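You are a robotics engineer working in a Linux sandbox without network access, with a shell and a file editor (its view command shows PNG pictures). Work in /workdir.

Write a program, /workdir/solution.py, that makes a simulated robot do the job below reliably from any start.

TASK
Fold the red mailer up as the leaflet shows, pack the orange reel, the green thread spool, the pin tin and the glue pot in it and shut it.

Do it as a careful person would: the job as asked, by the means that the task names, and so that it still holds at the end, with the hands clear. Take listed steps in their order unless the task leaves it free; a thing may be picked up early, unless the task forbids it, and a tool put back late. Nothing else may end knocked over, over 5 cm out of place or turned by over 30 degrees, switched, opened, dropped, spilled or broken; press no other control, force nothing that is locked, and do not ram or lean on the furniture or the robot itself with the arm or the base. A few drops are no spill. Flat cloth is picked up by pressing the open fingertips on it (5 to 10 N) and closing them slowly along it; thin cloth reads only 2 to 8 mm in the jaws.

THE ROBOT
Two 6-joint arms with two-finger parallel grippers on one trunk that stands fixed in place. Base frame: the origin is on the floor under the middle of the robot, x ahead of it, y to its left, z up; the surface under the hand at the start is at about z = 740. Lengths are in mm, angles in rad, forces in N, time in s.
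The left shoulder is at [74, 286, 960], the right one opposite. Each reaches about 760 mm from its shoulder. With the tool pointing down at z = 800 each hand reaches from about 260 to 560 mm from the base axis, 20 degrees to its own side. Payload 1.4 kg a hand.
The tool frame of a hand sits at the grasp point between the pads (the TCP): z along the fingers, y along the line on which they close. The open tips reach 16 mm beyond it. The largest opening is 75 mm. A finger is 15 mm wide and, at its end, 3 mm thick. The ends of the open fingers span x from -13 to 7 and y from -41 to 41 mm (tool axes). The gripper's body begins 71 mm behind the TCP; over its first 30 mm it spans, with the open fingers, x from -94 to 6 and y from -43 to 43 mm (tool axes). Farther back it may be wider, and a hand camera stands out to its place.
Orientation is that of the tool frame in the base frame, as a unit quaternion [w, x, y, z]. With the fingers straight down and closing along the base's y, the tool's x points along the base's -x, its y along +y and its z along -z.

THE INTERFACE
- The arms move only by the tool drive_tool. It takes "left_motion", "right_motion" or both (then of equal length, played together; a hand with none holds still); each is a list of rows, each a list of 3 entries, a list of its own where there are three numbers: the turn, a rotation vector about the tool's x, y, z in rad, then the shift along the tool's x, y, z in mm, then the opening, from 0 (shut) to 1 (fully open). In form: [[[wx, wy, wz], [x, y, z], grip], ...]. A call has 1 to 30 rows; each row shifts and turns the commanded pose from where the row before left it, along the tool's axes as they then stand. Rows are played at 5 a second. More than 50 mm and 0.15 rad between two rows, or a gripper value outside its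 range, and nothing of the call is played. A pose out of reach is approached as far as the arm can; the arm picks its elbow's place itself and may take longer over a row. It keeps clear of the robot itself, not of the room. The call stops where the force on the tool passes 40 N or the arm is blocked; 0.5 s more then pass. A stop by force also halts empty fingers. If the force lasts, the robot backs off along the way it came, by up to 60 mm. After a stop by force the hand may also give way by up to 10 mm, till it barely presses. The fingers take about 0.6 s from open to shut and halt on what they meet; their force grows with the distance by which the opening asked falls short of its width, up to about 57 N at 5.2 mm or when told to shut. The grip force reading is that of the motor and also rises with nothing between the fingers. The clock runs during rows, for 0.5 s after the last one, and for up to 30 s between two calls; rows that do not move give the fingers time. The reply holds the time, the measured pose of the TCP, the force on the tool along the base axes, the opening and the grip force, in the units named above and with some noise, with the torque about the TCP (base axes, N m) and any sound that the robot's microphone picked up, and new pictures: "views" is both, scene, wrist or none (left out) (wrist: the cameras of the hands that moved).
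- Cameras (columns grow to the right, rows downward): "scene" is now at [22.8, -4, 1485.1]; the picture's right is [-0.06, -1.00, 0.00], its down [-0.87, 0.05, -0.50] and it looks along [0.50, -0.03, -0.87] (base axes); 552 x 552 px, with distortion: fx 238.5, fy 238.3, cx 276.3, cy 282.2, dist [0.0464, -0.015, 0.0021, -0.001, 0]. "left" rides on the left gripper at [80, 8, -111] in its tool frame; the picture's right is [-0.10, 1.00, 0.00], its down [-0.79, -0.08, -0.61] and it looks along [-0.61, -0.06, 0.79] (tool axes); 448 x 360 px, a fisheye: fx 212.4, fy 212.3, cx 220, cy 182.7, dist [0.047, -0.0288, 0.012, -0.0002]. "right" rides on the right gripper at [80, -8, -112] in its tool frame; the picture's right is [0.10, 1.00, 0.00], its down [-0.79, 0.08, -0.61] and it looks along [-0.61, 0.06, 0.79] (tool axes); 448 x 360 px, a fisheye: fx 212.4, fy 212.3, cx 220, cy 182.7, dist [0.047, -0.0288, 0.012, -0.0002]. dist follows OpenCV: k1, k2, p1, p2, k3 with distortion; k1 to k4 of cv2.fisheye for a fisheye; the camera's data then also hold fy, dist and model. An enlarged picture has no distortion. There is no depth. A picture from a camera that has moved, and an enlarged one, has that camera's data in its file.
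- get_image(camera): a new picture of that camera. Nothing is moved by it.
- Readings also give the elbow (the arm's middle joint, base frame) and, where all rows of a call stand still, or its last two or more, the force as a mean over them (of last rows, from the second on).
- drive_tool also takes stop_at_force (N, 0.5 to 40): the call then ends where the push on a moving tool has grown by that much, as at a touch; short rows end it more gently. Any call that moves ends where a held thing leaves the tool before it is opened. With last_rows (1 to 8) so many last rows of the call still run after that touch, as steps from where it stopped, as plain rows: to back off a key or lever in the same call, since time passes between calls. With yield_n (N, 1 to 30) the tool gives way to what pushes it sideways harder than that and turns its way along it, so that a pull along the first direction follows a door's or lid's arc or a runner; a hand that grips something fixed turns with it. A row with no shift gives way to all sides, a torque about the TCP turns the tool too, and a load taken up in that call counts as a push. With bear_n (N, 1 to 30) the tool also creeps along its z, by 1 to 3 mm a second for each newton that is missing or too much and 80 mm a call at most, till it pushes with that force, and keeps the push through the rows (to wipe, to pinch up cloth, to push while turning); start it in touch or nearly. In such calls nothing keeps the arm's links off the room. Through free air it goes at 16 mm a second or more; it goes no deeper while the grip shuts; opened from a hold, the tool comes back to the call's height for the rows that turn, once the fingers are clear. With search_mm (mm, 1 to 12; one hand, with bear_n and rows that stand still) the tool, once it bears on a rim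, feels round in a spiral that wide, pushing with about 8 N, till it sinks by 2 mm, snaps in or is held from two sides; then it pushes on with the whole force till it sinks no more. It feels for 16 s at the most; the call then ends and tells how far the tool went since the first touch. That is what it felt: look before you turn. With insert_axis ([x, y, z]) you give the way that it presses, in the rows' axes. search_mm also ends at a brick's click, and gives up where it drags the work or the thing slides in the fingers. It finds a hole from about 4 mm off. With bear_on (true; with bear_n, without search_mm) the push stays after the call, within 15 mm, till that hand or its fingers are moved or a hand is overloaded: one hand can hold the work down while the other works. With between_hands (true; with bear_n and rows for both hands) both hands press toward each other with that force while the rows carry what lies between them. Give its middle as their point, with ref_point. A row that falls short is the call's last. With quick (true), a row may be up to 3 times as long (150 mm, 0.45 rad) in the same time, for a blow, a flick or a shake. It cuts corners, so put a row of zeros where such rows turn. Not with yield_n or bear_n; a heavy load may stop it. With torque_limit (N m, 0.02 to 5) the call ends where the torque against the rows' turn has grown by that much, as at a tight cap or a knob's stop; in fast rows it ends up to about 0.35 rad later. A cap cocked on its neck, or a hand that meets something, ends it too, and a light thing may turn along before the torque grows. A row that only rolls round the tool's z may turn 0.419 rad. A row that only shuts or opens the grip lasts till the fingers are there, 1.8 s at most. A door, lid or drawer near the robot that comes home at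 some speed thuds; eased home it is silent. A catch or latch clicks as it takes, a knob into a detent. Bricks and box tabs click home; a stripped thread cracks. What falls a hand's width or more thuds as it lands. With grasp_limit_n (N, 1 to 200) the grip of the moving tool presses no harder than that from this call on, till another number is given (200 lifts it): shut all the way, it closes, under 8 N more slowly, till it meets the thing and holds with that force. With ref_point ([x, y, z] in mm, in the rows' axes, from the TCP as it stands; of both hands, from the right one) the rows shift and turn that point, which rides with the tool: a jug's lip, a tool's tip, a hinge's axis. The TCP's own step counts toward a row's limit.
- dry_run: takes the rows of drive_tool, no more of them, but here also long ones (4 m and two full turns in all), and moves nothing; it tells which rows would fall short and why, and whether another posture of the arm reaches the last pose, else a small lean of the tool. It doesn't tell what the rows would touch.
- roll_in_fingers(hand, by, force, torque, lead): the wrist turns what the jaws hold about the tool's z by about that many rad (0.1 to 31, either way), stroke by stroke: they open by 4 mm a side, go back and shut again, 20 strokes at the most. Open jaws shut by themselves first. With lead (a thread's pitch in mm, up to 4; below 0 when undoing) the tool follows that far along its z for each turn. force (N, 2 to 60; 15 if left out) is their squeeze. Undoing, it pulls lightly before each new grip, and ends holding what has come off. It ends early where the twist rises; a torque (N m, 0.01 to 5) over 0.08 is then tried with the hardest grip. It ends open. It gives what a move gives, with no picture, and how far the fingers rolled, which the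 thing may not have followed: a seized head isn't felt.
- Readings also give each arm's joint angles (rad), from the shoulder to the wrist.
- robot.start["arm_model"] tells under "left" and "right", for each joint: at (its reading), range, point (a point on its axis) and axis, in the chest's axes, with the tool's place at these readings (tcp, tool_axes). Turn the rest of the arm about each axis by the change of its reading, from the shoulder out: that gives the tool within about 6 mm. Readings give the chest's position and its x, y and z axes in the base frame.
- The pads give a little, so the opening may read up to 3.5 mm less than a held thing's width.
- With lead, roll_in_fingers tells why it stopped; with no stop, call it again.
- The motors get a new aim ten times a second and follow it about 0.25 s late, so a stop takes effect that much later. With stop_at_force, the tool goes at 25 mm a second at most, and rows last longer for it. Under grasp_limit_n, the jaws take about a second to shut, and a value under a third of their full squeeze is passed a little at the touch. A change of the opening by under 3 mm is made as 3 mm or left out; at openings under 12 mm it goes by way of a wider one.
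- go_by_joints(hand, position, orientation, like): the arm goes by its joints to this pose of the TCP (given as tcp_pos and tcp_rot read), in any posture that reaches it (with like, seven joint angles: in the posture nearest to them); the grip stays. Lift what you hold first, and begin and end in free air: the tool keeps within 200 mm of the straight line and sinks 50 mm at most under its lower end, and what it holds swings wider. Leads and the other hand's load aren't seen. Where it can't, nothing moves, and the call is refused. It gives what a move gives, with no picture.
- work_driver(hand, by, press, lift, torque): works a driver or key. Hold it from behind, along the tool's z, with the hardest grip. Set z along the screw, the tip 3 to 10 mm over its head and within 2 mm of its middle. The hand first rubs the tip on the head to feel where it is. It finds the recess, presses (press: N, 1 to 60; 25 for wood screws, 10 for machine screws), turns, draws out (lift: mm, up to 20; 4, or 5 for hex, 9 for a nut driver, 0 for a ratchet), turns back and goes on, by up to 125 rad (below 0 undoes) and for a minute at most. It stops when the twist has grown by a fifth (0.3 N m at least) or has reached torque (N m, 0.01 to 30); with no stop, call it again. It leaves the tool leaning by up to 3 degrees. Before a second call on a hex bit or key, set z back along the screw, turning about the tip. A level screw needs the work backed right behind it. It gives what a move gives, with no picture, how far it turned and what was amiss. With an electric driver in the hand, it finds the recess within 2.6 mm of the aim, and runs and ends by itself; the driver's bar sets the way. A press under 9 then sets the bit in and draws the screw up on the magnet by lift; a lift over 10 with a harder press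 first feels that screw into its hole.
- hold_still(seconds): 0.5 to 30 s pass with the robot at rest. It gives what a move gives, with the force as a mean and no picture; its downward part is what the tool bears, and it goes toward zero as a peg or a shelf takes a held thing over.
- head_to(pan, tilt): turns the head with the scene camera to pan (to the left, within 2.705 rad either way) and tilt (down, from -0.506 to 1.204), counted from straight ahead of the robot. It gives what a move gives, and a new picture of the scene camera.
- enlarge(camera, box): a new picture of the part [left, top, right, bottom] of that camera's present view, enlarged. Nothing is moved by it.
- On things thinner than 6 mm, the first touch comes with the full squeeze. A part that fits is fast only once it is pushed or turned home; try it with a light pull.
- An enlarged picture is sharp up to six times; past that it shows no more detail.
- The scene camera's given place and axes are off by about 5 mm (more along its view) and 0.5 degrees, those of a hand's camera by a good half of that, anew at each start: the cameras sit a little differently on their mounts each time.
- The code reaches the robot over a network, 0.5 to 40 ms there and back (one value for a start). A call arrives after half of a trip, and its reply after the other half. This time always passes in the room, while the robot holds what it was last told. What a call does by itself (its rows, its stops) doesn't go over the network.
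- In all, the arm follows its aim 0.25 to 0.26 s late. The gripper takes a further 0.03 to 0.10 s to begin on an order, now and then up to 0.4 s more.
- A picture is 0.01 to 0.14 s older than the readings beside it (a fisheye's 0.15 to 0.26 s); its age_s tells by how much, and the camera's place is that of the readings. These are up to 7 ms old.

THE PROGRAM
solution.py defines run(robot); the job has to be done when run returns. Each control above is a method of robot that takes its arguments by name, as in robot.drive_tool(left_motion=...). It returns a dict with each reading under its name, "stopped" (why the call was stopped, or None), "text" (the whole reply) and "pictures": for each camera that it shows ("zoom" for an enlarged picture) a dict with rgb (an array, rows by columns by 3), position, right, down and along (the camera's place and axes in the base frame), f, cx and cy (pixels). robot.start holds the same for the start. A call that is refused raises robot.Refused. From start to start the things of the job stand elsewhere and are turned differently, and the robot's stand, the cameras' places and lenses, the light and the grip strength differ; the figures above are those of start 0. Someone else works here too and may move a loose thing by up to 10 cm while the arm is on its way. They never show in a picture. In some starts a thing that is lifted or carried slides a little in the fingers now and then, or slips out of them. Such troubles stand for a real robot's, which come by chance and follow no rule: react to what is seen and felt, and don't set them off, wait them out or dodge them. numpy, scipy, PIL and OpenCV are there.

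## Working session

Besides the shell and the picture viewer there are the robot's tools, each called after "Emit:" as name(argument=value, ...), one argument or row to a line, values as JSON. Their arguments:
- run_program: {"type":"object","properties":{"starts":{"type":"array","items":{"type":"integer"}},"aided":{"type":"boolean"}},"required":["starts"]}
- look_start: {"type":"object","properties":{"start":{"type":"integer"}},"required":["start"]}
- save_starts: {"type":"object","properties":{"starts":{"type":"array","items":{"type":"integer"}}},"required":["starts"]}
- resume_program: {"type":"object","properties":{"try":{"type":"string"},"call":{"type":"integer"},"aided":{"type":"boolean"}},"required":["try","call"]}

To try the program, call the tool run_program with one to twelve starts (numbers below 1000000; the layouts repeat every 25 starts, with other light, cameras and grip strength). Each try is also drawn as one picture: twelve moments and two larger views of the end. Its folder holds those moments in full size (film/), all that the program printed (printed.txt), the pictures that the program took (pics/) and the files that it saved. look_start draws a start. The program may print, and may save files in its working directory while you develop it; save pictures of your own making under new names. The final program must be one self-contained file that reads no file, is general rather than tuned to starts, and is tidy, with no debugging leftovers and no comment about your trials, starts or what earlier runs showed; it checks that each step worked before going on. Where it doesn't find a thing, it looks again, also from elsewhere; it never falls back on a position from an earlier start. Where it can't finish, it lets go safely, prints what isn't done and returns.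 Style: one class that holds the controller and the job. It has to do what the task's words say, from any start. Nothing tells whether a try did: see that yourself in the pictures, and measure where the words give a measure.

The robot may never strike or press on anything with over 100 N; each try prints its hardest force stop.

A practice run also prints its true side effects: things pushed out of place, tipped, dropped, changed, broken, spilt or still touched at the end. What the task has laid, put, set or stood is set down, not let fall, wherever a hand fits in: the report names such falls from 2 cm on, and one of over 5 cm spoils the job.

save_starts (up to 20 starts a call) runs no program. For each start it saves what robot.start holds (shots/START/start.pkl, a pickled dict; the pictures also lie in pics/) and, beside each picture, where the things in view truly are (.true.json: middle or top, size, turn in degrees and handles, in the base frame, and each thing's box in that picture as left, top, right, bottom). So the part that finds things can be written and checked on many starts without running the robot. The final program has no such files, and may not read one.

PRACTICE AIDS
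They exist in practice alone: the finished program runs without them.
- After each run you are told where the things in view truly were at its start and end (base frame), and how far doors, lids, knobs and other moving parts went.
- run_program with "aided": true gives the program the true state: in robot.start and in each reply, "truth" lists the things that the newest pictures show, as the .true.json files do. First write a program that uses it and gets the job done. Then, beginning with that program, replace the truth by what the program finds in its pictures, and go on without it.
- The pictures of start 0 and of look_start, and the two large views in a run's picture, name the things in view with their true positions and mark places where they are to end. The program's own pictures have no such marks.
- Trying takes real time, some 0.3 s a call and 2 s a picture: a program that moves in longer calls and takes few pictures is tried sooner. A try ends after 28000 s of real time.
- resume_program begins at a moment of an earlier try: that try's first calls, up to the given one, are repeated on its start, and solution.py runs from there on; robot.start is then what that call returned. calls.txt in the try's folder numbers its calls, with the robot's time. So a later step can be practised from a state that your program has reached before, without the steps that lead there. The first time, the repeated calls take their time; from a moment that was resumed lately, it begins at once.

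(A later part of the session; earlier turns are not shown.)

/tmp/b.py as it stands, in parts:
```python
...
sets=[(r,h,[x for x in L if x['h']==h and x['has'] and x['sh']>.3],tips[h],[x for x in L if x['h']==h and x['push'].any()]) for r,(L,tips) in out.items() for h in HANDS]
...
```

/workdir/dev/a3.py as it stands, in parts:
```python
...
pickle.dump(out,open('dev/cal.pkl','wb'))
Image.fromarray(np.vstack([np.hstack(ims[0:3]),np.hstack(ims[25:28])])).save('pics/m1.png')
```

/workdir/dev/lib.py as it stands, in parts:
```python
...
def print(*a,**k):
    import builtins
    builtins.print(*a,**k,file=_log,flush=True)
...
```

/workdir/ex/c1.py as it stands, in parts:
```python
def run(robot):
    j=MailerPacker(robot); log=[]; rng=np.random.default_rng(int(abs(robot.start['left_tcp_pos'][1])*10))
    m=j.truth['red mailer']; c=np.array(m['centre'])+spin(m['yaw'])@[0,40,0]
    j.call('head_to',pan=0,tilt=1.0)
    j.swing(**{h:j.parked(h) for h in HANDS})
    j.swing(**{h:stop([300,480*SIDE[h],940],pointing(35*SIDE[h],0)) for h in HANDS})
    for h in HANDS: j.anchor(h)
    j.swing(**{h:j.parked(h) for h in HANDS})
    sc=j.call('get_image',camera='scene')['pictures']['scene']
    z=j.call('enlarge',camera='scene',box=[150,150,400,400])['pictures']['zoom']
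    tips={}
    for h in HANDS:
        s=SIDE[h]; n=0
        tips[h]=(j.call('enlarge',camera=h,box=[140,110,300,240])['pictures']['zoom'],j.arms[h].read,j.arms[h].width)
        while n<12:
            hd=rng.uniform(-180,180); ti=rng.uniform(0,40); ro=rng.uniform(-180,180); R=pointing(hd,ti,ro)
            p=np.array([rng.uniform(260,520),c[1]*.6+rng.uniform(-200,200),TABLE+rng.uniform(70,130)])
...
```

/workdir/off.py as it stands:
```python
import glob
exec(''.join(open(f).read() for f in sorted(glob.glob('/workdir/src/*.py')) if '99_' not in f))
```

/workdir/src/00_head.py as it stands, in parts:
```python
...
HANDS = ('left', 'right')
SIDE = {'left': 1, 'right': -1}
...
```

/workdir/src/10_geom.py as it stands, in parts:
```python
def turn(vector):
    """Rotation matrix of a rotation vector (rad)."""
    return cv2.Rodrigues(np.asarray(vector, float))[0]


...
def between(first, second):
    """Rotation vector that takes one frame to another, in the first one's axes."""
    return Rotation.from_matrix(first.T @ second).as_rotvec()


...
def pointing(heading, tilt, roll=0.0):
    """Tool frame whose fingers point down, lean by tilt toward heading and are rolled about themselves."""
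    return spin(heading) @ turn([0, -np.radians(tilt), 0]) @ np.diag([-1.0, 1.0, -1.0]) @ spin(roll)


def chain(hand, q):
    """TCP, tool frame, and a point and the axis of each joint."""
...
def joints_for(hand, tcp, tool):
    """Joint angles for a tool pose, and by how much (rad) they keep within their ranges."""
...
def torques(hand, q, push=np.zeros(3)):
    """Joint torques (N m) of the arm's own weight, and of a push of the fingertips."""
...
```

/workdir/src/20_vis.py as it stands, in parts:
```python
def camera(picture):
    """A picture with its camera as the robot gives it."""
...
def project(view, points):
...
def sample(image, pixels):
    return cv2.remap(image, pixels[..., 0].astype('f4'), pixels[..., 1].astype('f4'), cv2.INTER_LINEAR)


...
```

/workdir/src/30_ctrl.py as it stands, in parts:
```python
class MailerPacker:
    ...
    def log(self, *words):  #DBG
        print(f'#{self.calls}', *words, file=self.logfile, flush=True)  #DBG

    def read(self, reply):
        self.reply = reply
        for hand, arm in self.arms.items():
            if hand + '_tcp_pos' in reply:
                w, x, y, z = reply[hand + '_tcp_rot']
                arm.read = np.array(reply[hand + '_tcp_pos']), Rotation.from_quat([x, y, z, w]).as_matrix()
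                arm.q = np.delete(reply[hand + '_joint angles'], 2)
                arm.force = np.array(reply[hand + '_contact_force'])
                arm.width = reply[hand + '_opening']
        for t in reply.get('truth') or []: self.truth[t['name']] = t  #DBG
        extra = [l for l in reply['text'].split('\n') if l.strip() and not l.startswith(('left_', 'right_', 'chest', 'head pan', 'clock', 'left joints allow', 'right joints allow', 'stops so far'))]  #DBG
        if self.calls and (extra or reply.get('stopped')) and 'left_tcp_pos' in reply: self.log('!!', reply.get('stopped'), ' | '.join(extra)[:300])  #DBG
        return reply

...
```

```bash
cd /workdir; cat >> /tmp/b.py <<'E'
np.set_printoptions(precision=1)
for i in (1,6,7):
    r,h,L,_,_=sets[i]; z=v[14+12*i:20+12*i]; m=v[20+12*i:26+12*i]; print(r,h)
    for x in L:
        mp,mR=x['mount']; mp=mp+m[:3]; mR=turn(m[3:])@mR; R2=x['cam'][1]@mR.T; p2=x['cam'][0]-R2@mp
        e=np.degrees(joints_for(h,p2,R2)[0]-x['q']); print(e,'sum %.1f'%e[1:4].sum(),''.join('+' if w>0 else '-' for w in x['way']),(x['g']+x['ld'])[1:5],x['sh'].round(2),x['q'][[1,2]],x['push'][2] or '')
E
python3 /tmp/b.py | tail -51 | sed 's/  */ /g'
```

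```text
 2:5.3(cam 8.4 dxy[ 2. -3.]) 5:4.7 10:3.2 15:-2.9(cam 7.6 dxy[10. -1.]) 2:1.2(cam 7.3 dxy[4. 6.]) 5:0.3 10:-1.5 15:-2.9(cam 7.1 dxy[5. 6.])
runs/014_start0 right
[ 2.1 -2.1 8.7 -4.8 2.4 2.2] sum 1.8 +-+-+- [11.3 4.9 0.2 -0.2] 0.43 [0.9 1.3] 
[ 2. -4.9 8.8 -8. 1.9 1.2] sum -4.2 -+-+-+ [11.8 5. -0.1 0. ] 0.67 [0.9 0.9] 
[ 1.7 -3.2 3.8 -4.2 1.5 0.5] sum -3.6 --+-++ [ 9.2 5.4 0.9 -0.1] 0.65 [0.5 1.8] 
[ 1.7 -4. 7.1 -7.2 2. 1.7] sum -4.1 ++-+-- [11.8 5. 0. -0. ] 0.54 [0.9 1. ] 
[ 1.4 -3.2 4.9 -5.4 1.8 0.8] sum -3.7 --+--+ [10.1 4.8 0.1 -0. ] 0.58 [0.7 1.5] 
[ 1.1 -3.2 4.1 -4.8 1.7 0. ] sum -3.9 +-+--+ [9.4 5.2 1. 0.1] 0.49 [0.5 1.9] 
[ 1.7 -2.9 4.9 -5.4 1.1 1.4] sum -3.4 ++-+++ [12. 5.2 0.2 -0.2] 0.82 [0.9 1. ] 
[ 2.2 -4.4 1.9 -1.6 2. 1.2] sum -4.1 --+--- [3. 4.9 0.8 0. ] 0.78 [-0.2 2.7] 
[ 2.2 -2.7 4.5 -6. 1.6 2.4] sum -4.2 ++-++- [ 9.4 4.4 -0.1 -0.1] 0.43 [0.6 1.6] 
[ 2.5 -1.5 1.4 -2.9 1.7 1.8] sum -3.1 +-+-++ [ 7.6 5. 0.4 -0.2] 0.72 [0.3 1.9] 
[ 1.6 -4.2 4.9 -5.5 2.4 0.9] sum -4.8 -++--- [8.3 5. 0.7 0.2] 0.76 [0.4 2. ] 
[ 1.5 -5.1 9.3 -8.8 1.3 1.3] sum -4.6 ++-+++ [12. 4.7 -0.3 0.1] 0.63 [1. 0.9] 
[ 2.9 -2.8 3.4 -5.6 3.1 2.5] sum -5.0 -++--- [8.2 4. 0.6 0.3] 0.51 [0.5 2.2] -2
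[ 2.8 -3.3 3.4 -6.1 2.5 2.6] sum -6.0 -++--- [12.4 6.4 1.2 0.8] 0.49 [0.5 2.3] -15
[ 1.2 -3.1 4.6 -6. 1. 0.6] sum -4.4 -++-++ [10.3 4.2 -0.1 0.2] 0.66 [0.7 1.8] -2
[ 1.2 -3.1 4.5 -5.9 0.7 0.7] sum -4.6 -++-++ [14.6 6.2 -0.6 0.9] 0.66 [0.7 1.8] -15
runs/014_start20 left
[ 0.9 1.5 -3. 3.5 3.2 -1.3] sum 2.0 -++--+ [10.5 4.7 -0.1 0.1] 0.58 [0.8 1.4] 
[-0. 1.1 -2. 1.8 2.8 -2.2] sum 1.0 ++-++- [12. 4.9 -0.1 -0.2] 0.67 [1. 1.] 
[ 0.3 1.2 -1.5 2.6 2.9 -2.3] sum 2.3 --+--+ [ 9.7 5.4 0.7 -0.1] 0.85 [0.5 1.7] 
[ 0.6 1.4 -1.7 2.3 2.9 -2.2] sum 2.1 --+-++ [ 8.6 4.6 0.4 -0.2] 0.63 [0.5 1.9] 
[ 1.3 1.9 -3.6 3.3 3.6 -1.2] sum 1.7 -+-+-+ [11.3 5.2 0.2 0.1] 0.66 [0.8 1.2] 
[ 0.1 1.5 -1.8 2.4 2.7 -1.5] sum 2.0 +-+-+- [10.7 5. 0.3 0.1] 0.58 [0.8 1.4] 
[ 0.3 2.2 -3.9 3.4 3. -1.6] sum 1.6 ++-+++ [11.1 4.9 -0. -0.1] 0.73 [0.8 1.2] 
[ 0.9 1.5 -2.1 2.8 3.2 -1.3] sum 2.1 --+--+ [10.1 4.9 0.2 0. ] 0.62 [0.7 1.6] 
[-0.3 1.6 -1.3 1.8 2.9 -1.7] sum 2.1 +-+--- [4.2 4.8 0.6 0.1] 0.78 [-0.1 2.5] 
[ 0.2 1.9 -3.3 3.4 3. -1.8] sum 1.9 ++-+++ [12.2 5.4 0.4 -0. ] 0.7 [0.9 1.1] 
[ 1.3 2. -3.4 3. 3.2 -1. ] sum 1.7 --++-+ [10.2 4.7 -0.1 0.1] 0.53 [0.7 1.4] 
[ 0.1 1.8 -3.5 3.3 2.7 -1.3] sum 1.6 ++-++- [10.7 4.8 -0.1 0. ] 0.54 [0.8 1.3] 
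[ 0.1 0.7 -1.4 2.4 2.6 -1.8] sum 1.7 -++--- [8.9 4.3 0.7 0.3] 0.63 [0.5 2.1] -2
[ 0.1 -0. -1.7 2.2 2.2 -1.8] sum 0.5 -++--- [13.5 7. 1.4 0.8] 0.62 [0.6 2.1] -15
[ 1.1 0.6 -1.8 2.8 2.8 -1. ] sum 1.6 -++-++ [10.6 4.4 0. 0.3] 0.62 [0.8 1.7] -2
[ 1.2 0.4 -2.1 3.2 2.6 -1. ] sum 1.4 -++-++ [15.2 6.5 -0.4 1.1] 0.6 [0.8 1.7] -15
runs/014_start20 right
[-1.5 3.6 -5.7 7.6 0.3 2. ] sum 5.5 -++--- [8.3 4.8 0.3 0.1] 0.64 [0.4 1.9] 
[-2.4 4.6 -8.2 7.2 0.5 0.7] sum 3.6 ++-+++ [11.8 4.8 -0.2 -0.1] 0.75 [1. 0.9] 
[-1.3 3.9 -6.5 8.4 0.4 2.5] sum 5.9 --+--- [11.1 5.3 0.5 0. ] 0.65 [0.8 1.4] 
[-3.4 2. -2.9 4.6 -0.5 -0.8] sum 3.8 +-++++ [ 8.5 4.4 0.1 -0.3] 0.64 [0.5 1.9] 
[-2.6 2.4 -3.4 6.7 -1.1 0.9] sum 5.7 --+--- [ 9.2 5.2 0.9 -0. ] 0.63 [0.5 1.9] 
[-2.9 2.5 -3. 5.5 -0.7 0.5] sum 5.0 ++-+++ [ 7.9 5.3 0.7 -0. ] 0.67 [0.3 1.9] 
[-2.9 3.2 -5.3 7.3 0.7 0.2] sum 5.1 ++-+++ [ 9.6 4.6 -0.2 -0.1] 0.8 [0.6 1.5] 
[-1.7 4.9 -8.7 8.8 0.5 1.6] sum 5.0 -+-++- [11.4 5. -0. -0.2] 0.83 [0.9 1.1] 
[-1.7 3.2 -4.4 6.5 0. 1.7] sum 5.3 --+--- [ 9.9 5.4 0.6 -0.1] 0.73 [0.6 1.6] 
[-1.1 4.6 -7.8 8.8 0.8 1.8] sum 5.7 -+-+-+ [9.8 4.9 0.1 0.2] 0.8 [0.6 1.5] 
[-4.2 1.2 -0.8 2.9 -0.5 -1.2] sum 3.3 +-+-+- [ 6.5 4.3 0.3 -0.2] 0.68 [0.3 2.2] 
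[-2.8 2.3 -5.2 9.2 -0.3 0.3] sum 6.3 -++--- [9.2 4.5 0.8 0.2] 0.49 [0.5 2.1] -2
[-3. 1.3 -5.5 8.7 -0.2 0.1] sum 4.6 -++--- [13.9 7.3 1.5 0.8] 0.48 [0.6 2.1] -15
[-1.4 3.4 -7.3 9.9 0.1 1.8] sum 6.1 -++-++ [10.8 4.4 0. 0.2] 0.58 [0.8 1.7] -2
[-1.5 3. -7.5 10.3 -0. 1.8] sum 5.8 -++-++ [15.4 6.6 -0.3 1. ] 0.59 [0.8 1.7] -15
```

```bash
cd /workdir; cat > /tmp/b.py <<'E'
exec(open('off.py').read())
import sys
np.set_printoptions(precision=2)
out=pickle.load(open('dev/cal2.pkl','rb'))
sets=[(r,h,[x for x in L if x['h']==h and x['has'] and x['sh']>.3],tips[h]) for r,(L,tips) in out.items() for h in HANDS]
for s in sets:
    for x in s[2]: x['g'],x['ld']=torques(s[1],x['q'],x['push'])
def fit(s,sig,show=True):
    r,h,L,(cp,rays)=s
    def fun(v,parts=False):
        z,m,b,bl,fl,sc,to=v[:6],v[6:12],v[12:18],v[18:24],v[24:30],v[30:36],v[36:39]; rr=[]
        for x in L:
            if x['push'].any(): continue
            p,R=chain(h,x['q']+z+fl*x['g']-bl*x['way']+sc*(x['q']-[0,.6,1.5,.5,1.5,0]))[:2]; o=np.array([60,300*SIDE[h],960]); p=o+turn(b[3:])@(p-o)+b[:3]+R@to; R=turn(b[3:])@R
            mp,mR=x['mount']; mp=mp+m[:3]; mR=turn(m[3:])@mR
            R2=x['cam'][1]@mR.T; p2=x['cam'][0]-R2@mp
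            rr.append(np.r_[p2+16*R2[:,2]-p-16*R[:,2],200*R@between(R,R2)])
        if parts: return np.array(rr)
        pr=[np.cross(np.array([5,f*39.4,16])-cp-m[:3],turn(m[3:])@d)/.15 for f,d in zip((-1,1),rays)]
        return np.r_[np.ravel(rr),np.ravel(pr),v/sig]
    v=least_squares(fun,np.zeros(39),x_scale=sig,max_nfev=12).x; res=fun(v,True)
    if show: print(r[9:],h,'z',np.degrees(v[:6]),'base',v[12:15],np.degrees(v[15:18]),'bl',np.degrees(v[18:24]),'fl',np.degrees(v[25:29]),'res',res.std(0).round(1))
    return res.std(0)
def S(bt=1e-3,br=1e-6,bl=.01,fl=.005,sc=1e-6,to=1e-3): return np.r_[[.06]*6,[4]*3,[.005]*3,[bt]*3,[br]*3,[bl]*6,[fl]*6,[sc]*6,[to]*3]
for name,sig in dict(none=S(),bt=S(bt=20),br=S(br=.03),btr=S(bt=20,br=.03),sc=S(sc=.03),to=S(to=20)).items():
    print(name,np.array([fit(s,sig,name=='bt')[:3].mean() for s in sets]))
E
python3 /tmp/b.py | sed 's/  */ /g'
```

```text
none [1.53 4.9 0.94 1.05 1.06 0.59 1.24 2.23]
start0 left z [-1.18 -0.75 0.62 -0.71 -2.37 2.52] base [-4.85 3.13 3.43] [ 0. -0. 0.] bl [0.08 0.17 0.09 0.24 0.05 0.22] fl [ 0.12 -0.09 0.27 0.08] res [1.1 0.8 2.2 0.6 0.8 0.6]
start0 right z [ 0.76 -3.39 4.01 -2.59 1.37 -0.13] base [-20.39 -4.02 -0.49] [-0. -0. 0.] bl [ 0.37 0.38 -0.57 0.48 0.23 0.2 ] fl [ 0.39 -1.15 -0.51 -0.13] res [4.9 4.3 4.2 2.6 3. 0.8]
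start13 left z [-0.02 0.77 -0.85 -1.98 -0.29 1.35] base [-2.45 5.08 5.14] [ 0. -0. 0.] bl [0.14 0.13 0.14 0.22 0.3 0.36] fl [-0.03 0.31 0.12 0.01] res [0.8 0.4 1.1 0.4 0.8 0.6]
start13 right z [ 0.06 0.6 -1.34 -2.57 1.61 -0.78] base [-9.64 2.87 4.21] [-0. -0. 0.] bl [0.15 0.13 0.13 0.13 0.2 0.3 ] fl [-0.03 0.33 0.28 0.09] res [0.5 0.9 0.7 0.5 0.5 0.6]
start2 left z [ 0.14 0.17 -0.08 0.15 0.6 1.88] base [ 2.15 -1.25 4.55] [ 0. -0. -0.] bl [ 0.11 0.08 -0.06 0.15 0.21 0.11] fl [ 0.03 0.05 0.17 -0.02] res [0.8 1.2 0.8 0.5 1.1 0.3]
start2 right z [ 0.12 -0.21 0.97 -0.37 0.93 -1.08] base [-1.2 0.98 0.82] [-0. -0. 0.] bl [0.15 0.03 0.25 0.37 0.25 0.23] fl [ 0.01 -0.12 0.2 -0.15] res [0.6 0.5 0.7 0.7 0.8 0.3]
start20 left z [ 0.83 -0.99 -0.38 1.94 3. -1.19] base [ 8.53 -2.83 -1.37] [ 0. -0. -0.] bl [0.25 0.19 0.08 0.3 0.16 0.15] fl [0.07 0.15 0.24 0.07] res [0.5 1. 0.8 0.5 0.5 0.5]
start20 right z [-0.03 -0.66 -0.18 5.25 -0.14 2.73] base [24.56 -2.85 -2.54] [-0. -0. -0.] bl [ 0.16 0.12 -0.03 0.1 0.11 0.33] fl [0.05 0.13 0.2 0.16] res [0.8 0.5 0.7 0.4 0.6 0.6]
bt [1.35 4.47 0.73 0.69 0.95 0.62 0.75 0.64]
br [1.18 4.75 0.76 0.97 0.96 0.51 1.15 2.21]
btr [0.88 4.17 0.62 0.6 0.81 0.52 0.74 0.63]
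sc [1.23 4.41 0.82 1.05 0.74 0.54 0.97 1.92]
to [1.49 4.63 0.88 1.02 0.88 0.58 1.11 2.13]
```

```bash
cd /workdir; cat > /tmp/c.py <<'E'
src=open('/tmp/b.py').read().split('for name,sig')[0].replace("return res.std(0)","return v,res").replace("max_nfev=12","max_nfev=25,loss='soft_l1',f_scale=1.5")
exec(src)
V=[]
for s in sets:
    v,res=fit(s,S(bt=30,br=.005,bl=.005,fl=.002)); V.append(v)
    st=pickle.load(open(f'shots/{s[0][14:]}/start.pkl','rb')); h=s[1]
    q=np.delete(st[h+'_joint angles'],2)
    def err(v,h,q):
        p,R=chain(h,q+v[:6]+v[24:30]*torques(h,q)[0])[:2]; o=np.array([60,300*SIDE[h],960]); return o+turn(v[15:18])@(p-o)+v[12:15]-chain(h,q)[0]
    print('     start err',err(v,h,q).round(1),'nominal',err(v,h,joints_for(h,np.array([400,200*SIDE[h],800]),pointing(0,0))[0]).round(1), np.abs(res).max(1).round(0))
f=lambda q:np.ravel([err(v,s[1],q) for v,s in zip(V,sets)])
s_=least_squares(f,[.3,.6,1.5,.5,1.5,0]); print(s_.x,chain('left',s_.x)[:2],s_.fun.reshape(-1,3).round(1))
E
python3 /tmp/c.py | sed 's/  */ /g'
```

```text
start0 left z [-1.11 -0.48 0.05 -0.3 -3.02 2.72] base [-3.85 3.34 0.74] [ 0.8 -0.37 0.01] bl [0.08 0.08 0.06 0.29 0.05 0.22] fl [0.05 0.02 0.06 0.02] res [0.8 0.8 1.6 0.5 0.8 0.5]
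 start err [-4.4 -1.3 0.5] nominal [-2.4 1.5 1.8] [1. 4. 1. 3. 1. 1. 1. 1. 0. 1. 1. 2.]
start0 right z [ 0.28 -0.86 -0.05 -3.77 0.95 -0.76] base [-20.11 0.78 0.96] [-0.26 -0.35 0. ] bl [ 0.25 0.09 -0.02 0.26 0.18 0.19] fl [ 0.1 -0.09 -0.01 -0.01] res [5.9 5.3 5.2 3.4 3. 0.4]
 start err [-2.6 5.1 2.3] nominal [-1.2 3.2 1. ] [20. 1. 1. 1. 2. 2. 1. 2. 1. 2. 2. 2.]
start13 left z [ 0. 0.31 0.05 -1.7 -0.76 1.48] base [-1.97 5.32 3.83] [ 0.47 -0.25 -0. ] bl [0.14 0.14 0.06 0.16 0.3 0.31] fl [-0. 0.11 0.07 0.01] res [0.8 0.4 0.8 0.4 0.8 0.4]
 start err [ 0.1 -1.1 -1.2] nominal [1.1 2.6 0.2] [2. 1. 1. 1. 1. 0. 2. 1. 1. 1. 1. 1.]
start13 right z [ 0.12 0.59 -0.83 -2.31 1.16 -0.72] base [-9.51 1.94 3.21] [-0.34 -0.38 0. ] bl [0.15 0.12 0.08 0.14 0.19 0.27] fl [-0.02 0.16 0.14 0.01] res [0.6 1. 0.4 0.4 0.4 0.4]
 start err [-0.3 6. -0.6] nominal [1.2 0.2 1. ] [1. 1. 1. 1. 1. 1. 1. 1. 2. 1. 1. 1.]
start2 left z [ 0.18 0.74 -0. -0.19 0.37 2. ] base [ 1.9 -0.59 6.46] [ 0.2 -0.25 -0. ] bl [ 0.12 0.08 -0.09 0.06 0.17 0.13] fl [ 0.01 0.05 0.02 -0.01] res [0.8 1.2 0.5 0.6 1.1 0.3]
 start err [ 1.6 -1.8 1.6] nominal [-0.1 -0.9 2.1] [2. 1. 2. 1. 2. 1. 3. 1. 1. 1. 1. 2.]
start2 right z [ 0.14 0.17 0.37 -0.57 0.68 -1.03] base [-1.27 0.8 1.72] [-0.18 -0.33 0. ] bl [0.14 0.02 0.14 0.27 0.23 0.2 ] fl [ 0. 0.02 0.04 -0. ] res [0.6 0.5 0.5 0.6 0.8 0.4]
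 start err [-0.3 -0.8 -0.7] nominal [-1.1 -1.9 0.3] [0. 1. 1. 0. 1. 1. 1. 1. 1. 1. 1. 1.]
start20 left z [ 0.86 -0.79 -0.04 1.91 2.81 -1.17] base [ 8.61 -2.38 -0.87] [ 0.18 -0.11 -0.01] bl [0.24 0.17 0.05 0.28 0.16 0.15] fl [0.06 0.08 0.07 0.01] res [0.5 1.1 0.7 0.5 0.5 0.5]
 start err [ 2.2 6.8 -0. ] nominal [0.7 4.2 1.3] [1. 1. 1. 1. 1. 2. 2. 1. 1. 1. 2. 1.]
start20 right z [ 0. -0.86 0.11 5.18 -0.15 2.82] base [24.79 -2.67 -2.26] [-0.17 0.07 -0. ] bl [ 0.13 0.12 -0.02 0.11 0.09 0.29] fl [0.05 0.1 0.06 0.02] res [1. 0.4 0.6 0.4 0.6 0.6]
 start err [ 6.4 -16.1 0.8] nominal [ 1.5 -6.5 2.5] [1. 1. 2. 2. 1. 1. 2. 0. 1. 1. 1.]
[0.06 0.86 0.98 1.27 1.52 0.02] (array([494.68, 264.71, 884.67]), array([[-1. , 0.04, 0.03],
 [ 0.04, 1. , -0.05],
 [-0.03, -0.05, -1. ]])) [[-2.6 2. 2.4]
 [-2. 0.4 1.3]
 [ 2.4 2.4 0.3]
 [ 0.3 -0.9 1.5]
 [ 0.8 -2.1 1.3]
 [-0.6 -1.2 0.5]
 [-0.5 1.1 0.6]
 [ 0.8 -1.7 1.3]]
```

```bash
cd /workdir; cat > /tmp/a.py <<'E'
exec(open('off.py').read())
np.set_printoptions(precision=2)
from PIL import Image
R={}
tiles=[]
for s in range(25):
    st=pickle.load(open(f'shots/{s}/start.pkl','rb')); v=camera(st['pictures']['scene'])
    T={t['name']:t for t in json.load(open(f'shots/{s}/pics/000_scene.true.json'))['things']}
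    f=cv2.GaussianBlur(v.rgb.astype('f4'),(0,0),.7)+2
    ch=np.dstack([np.log(f[...,0]/f[...,1]),np.log(f[...,1]/f[...,2]),np.log(f[...,1])])
    gx,gy=np.meshgrid(np.arange(300,750,5),np.arange(-500,500,5)); P=np.dstack([gx,gy,0*gx+740.])
    c=sample(ch,project(v,P)).reshape(-1,3)
    tab=np.median(c[(c[:,1]>.2)&(c[:,0]<.45)],0); card=np.median(c[c[:,0]>tab[0]+.4],0)
    gx,gy=np.meshgrid(np.arange(-300,300,20),np.r_[-1100:-850:20,850:1100:20]); fl=np.median(sample(ch,project(v,np.dstack([gx,gy,0*gx]))).reshape(-1,3),0)
    for k,x in dict(tab=tab,card=card-tab,floor=fl-tab).items(): R.setdefault(k,[]).append(x)
    gx,gy=np.meshgrid(np.arange(900,50,-5),np.arange(850,-850,-5),indexing='ij')
    t=sample(v.rgb,project(v,np.dstack([gx,gy,0*gx+740.]))).copy()
    for x in (200,300): t[(900-x)//5,::4]=(0,255,255)
    for y in (-500,0,500): t[::4,(850-y)//5]=(0,255,255)
    cv2.putText(t,str(s),(2,12),0,.45,(0,0,255)); tiles.append(t)
for k,x in R.items(): print(k,np.min(x,0),np.median(x,0),np.max(x,0))
Image.fromarray(np.vstack([np.hstack(tiles[i:i+5]) for i in range(0,25,5)])).point(lambda v:int(255*(v/255)**.75)).save('pics/m1.png')
E
python3 /tmp/a.py
```

```text
tab [0.07 0.25 4.62] [0.13 0.32 4.88] [0.3  0.42 5.12]
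card [ 0.73 -0.18 -0.88] [ 0.75 -0.16 -0.85] [ 0.76 -0.15 -0.74]
floor [-0.12 -0.26 -0.98] [-0.1  -0.25 -0.69] [-0.06 -0.19 -0.46]
```

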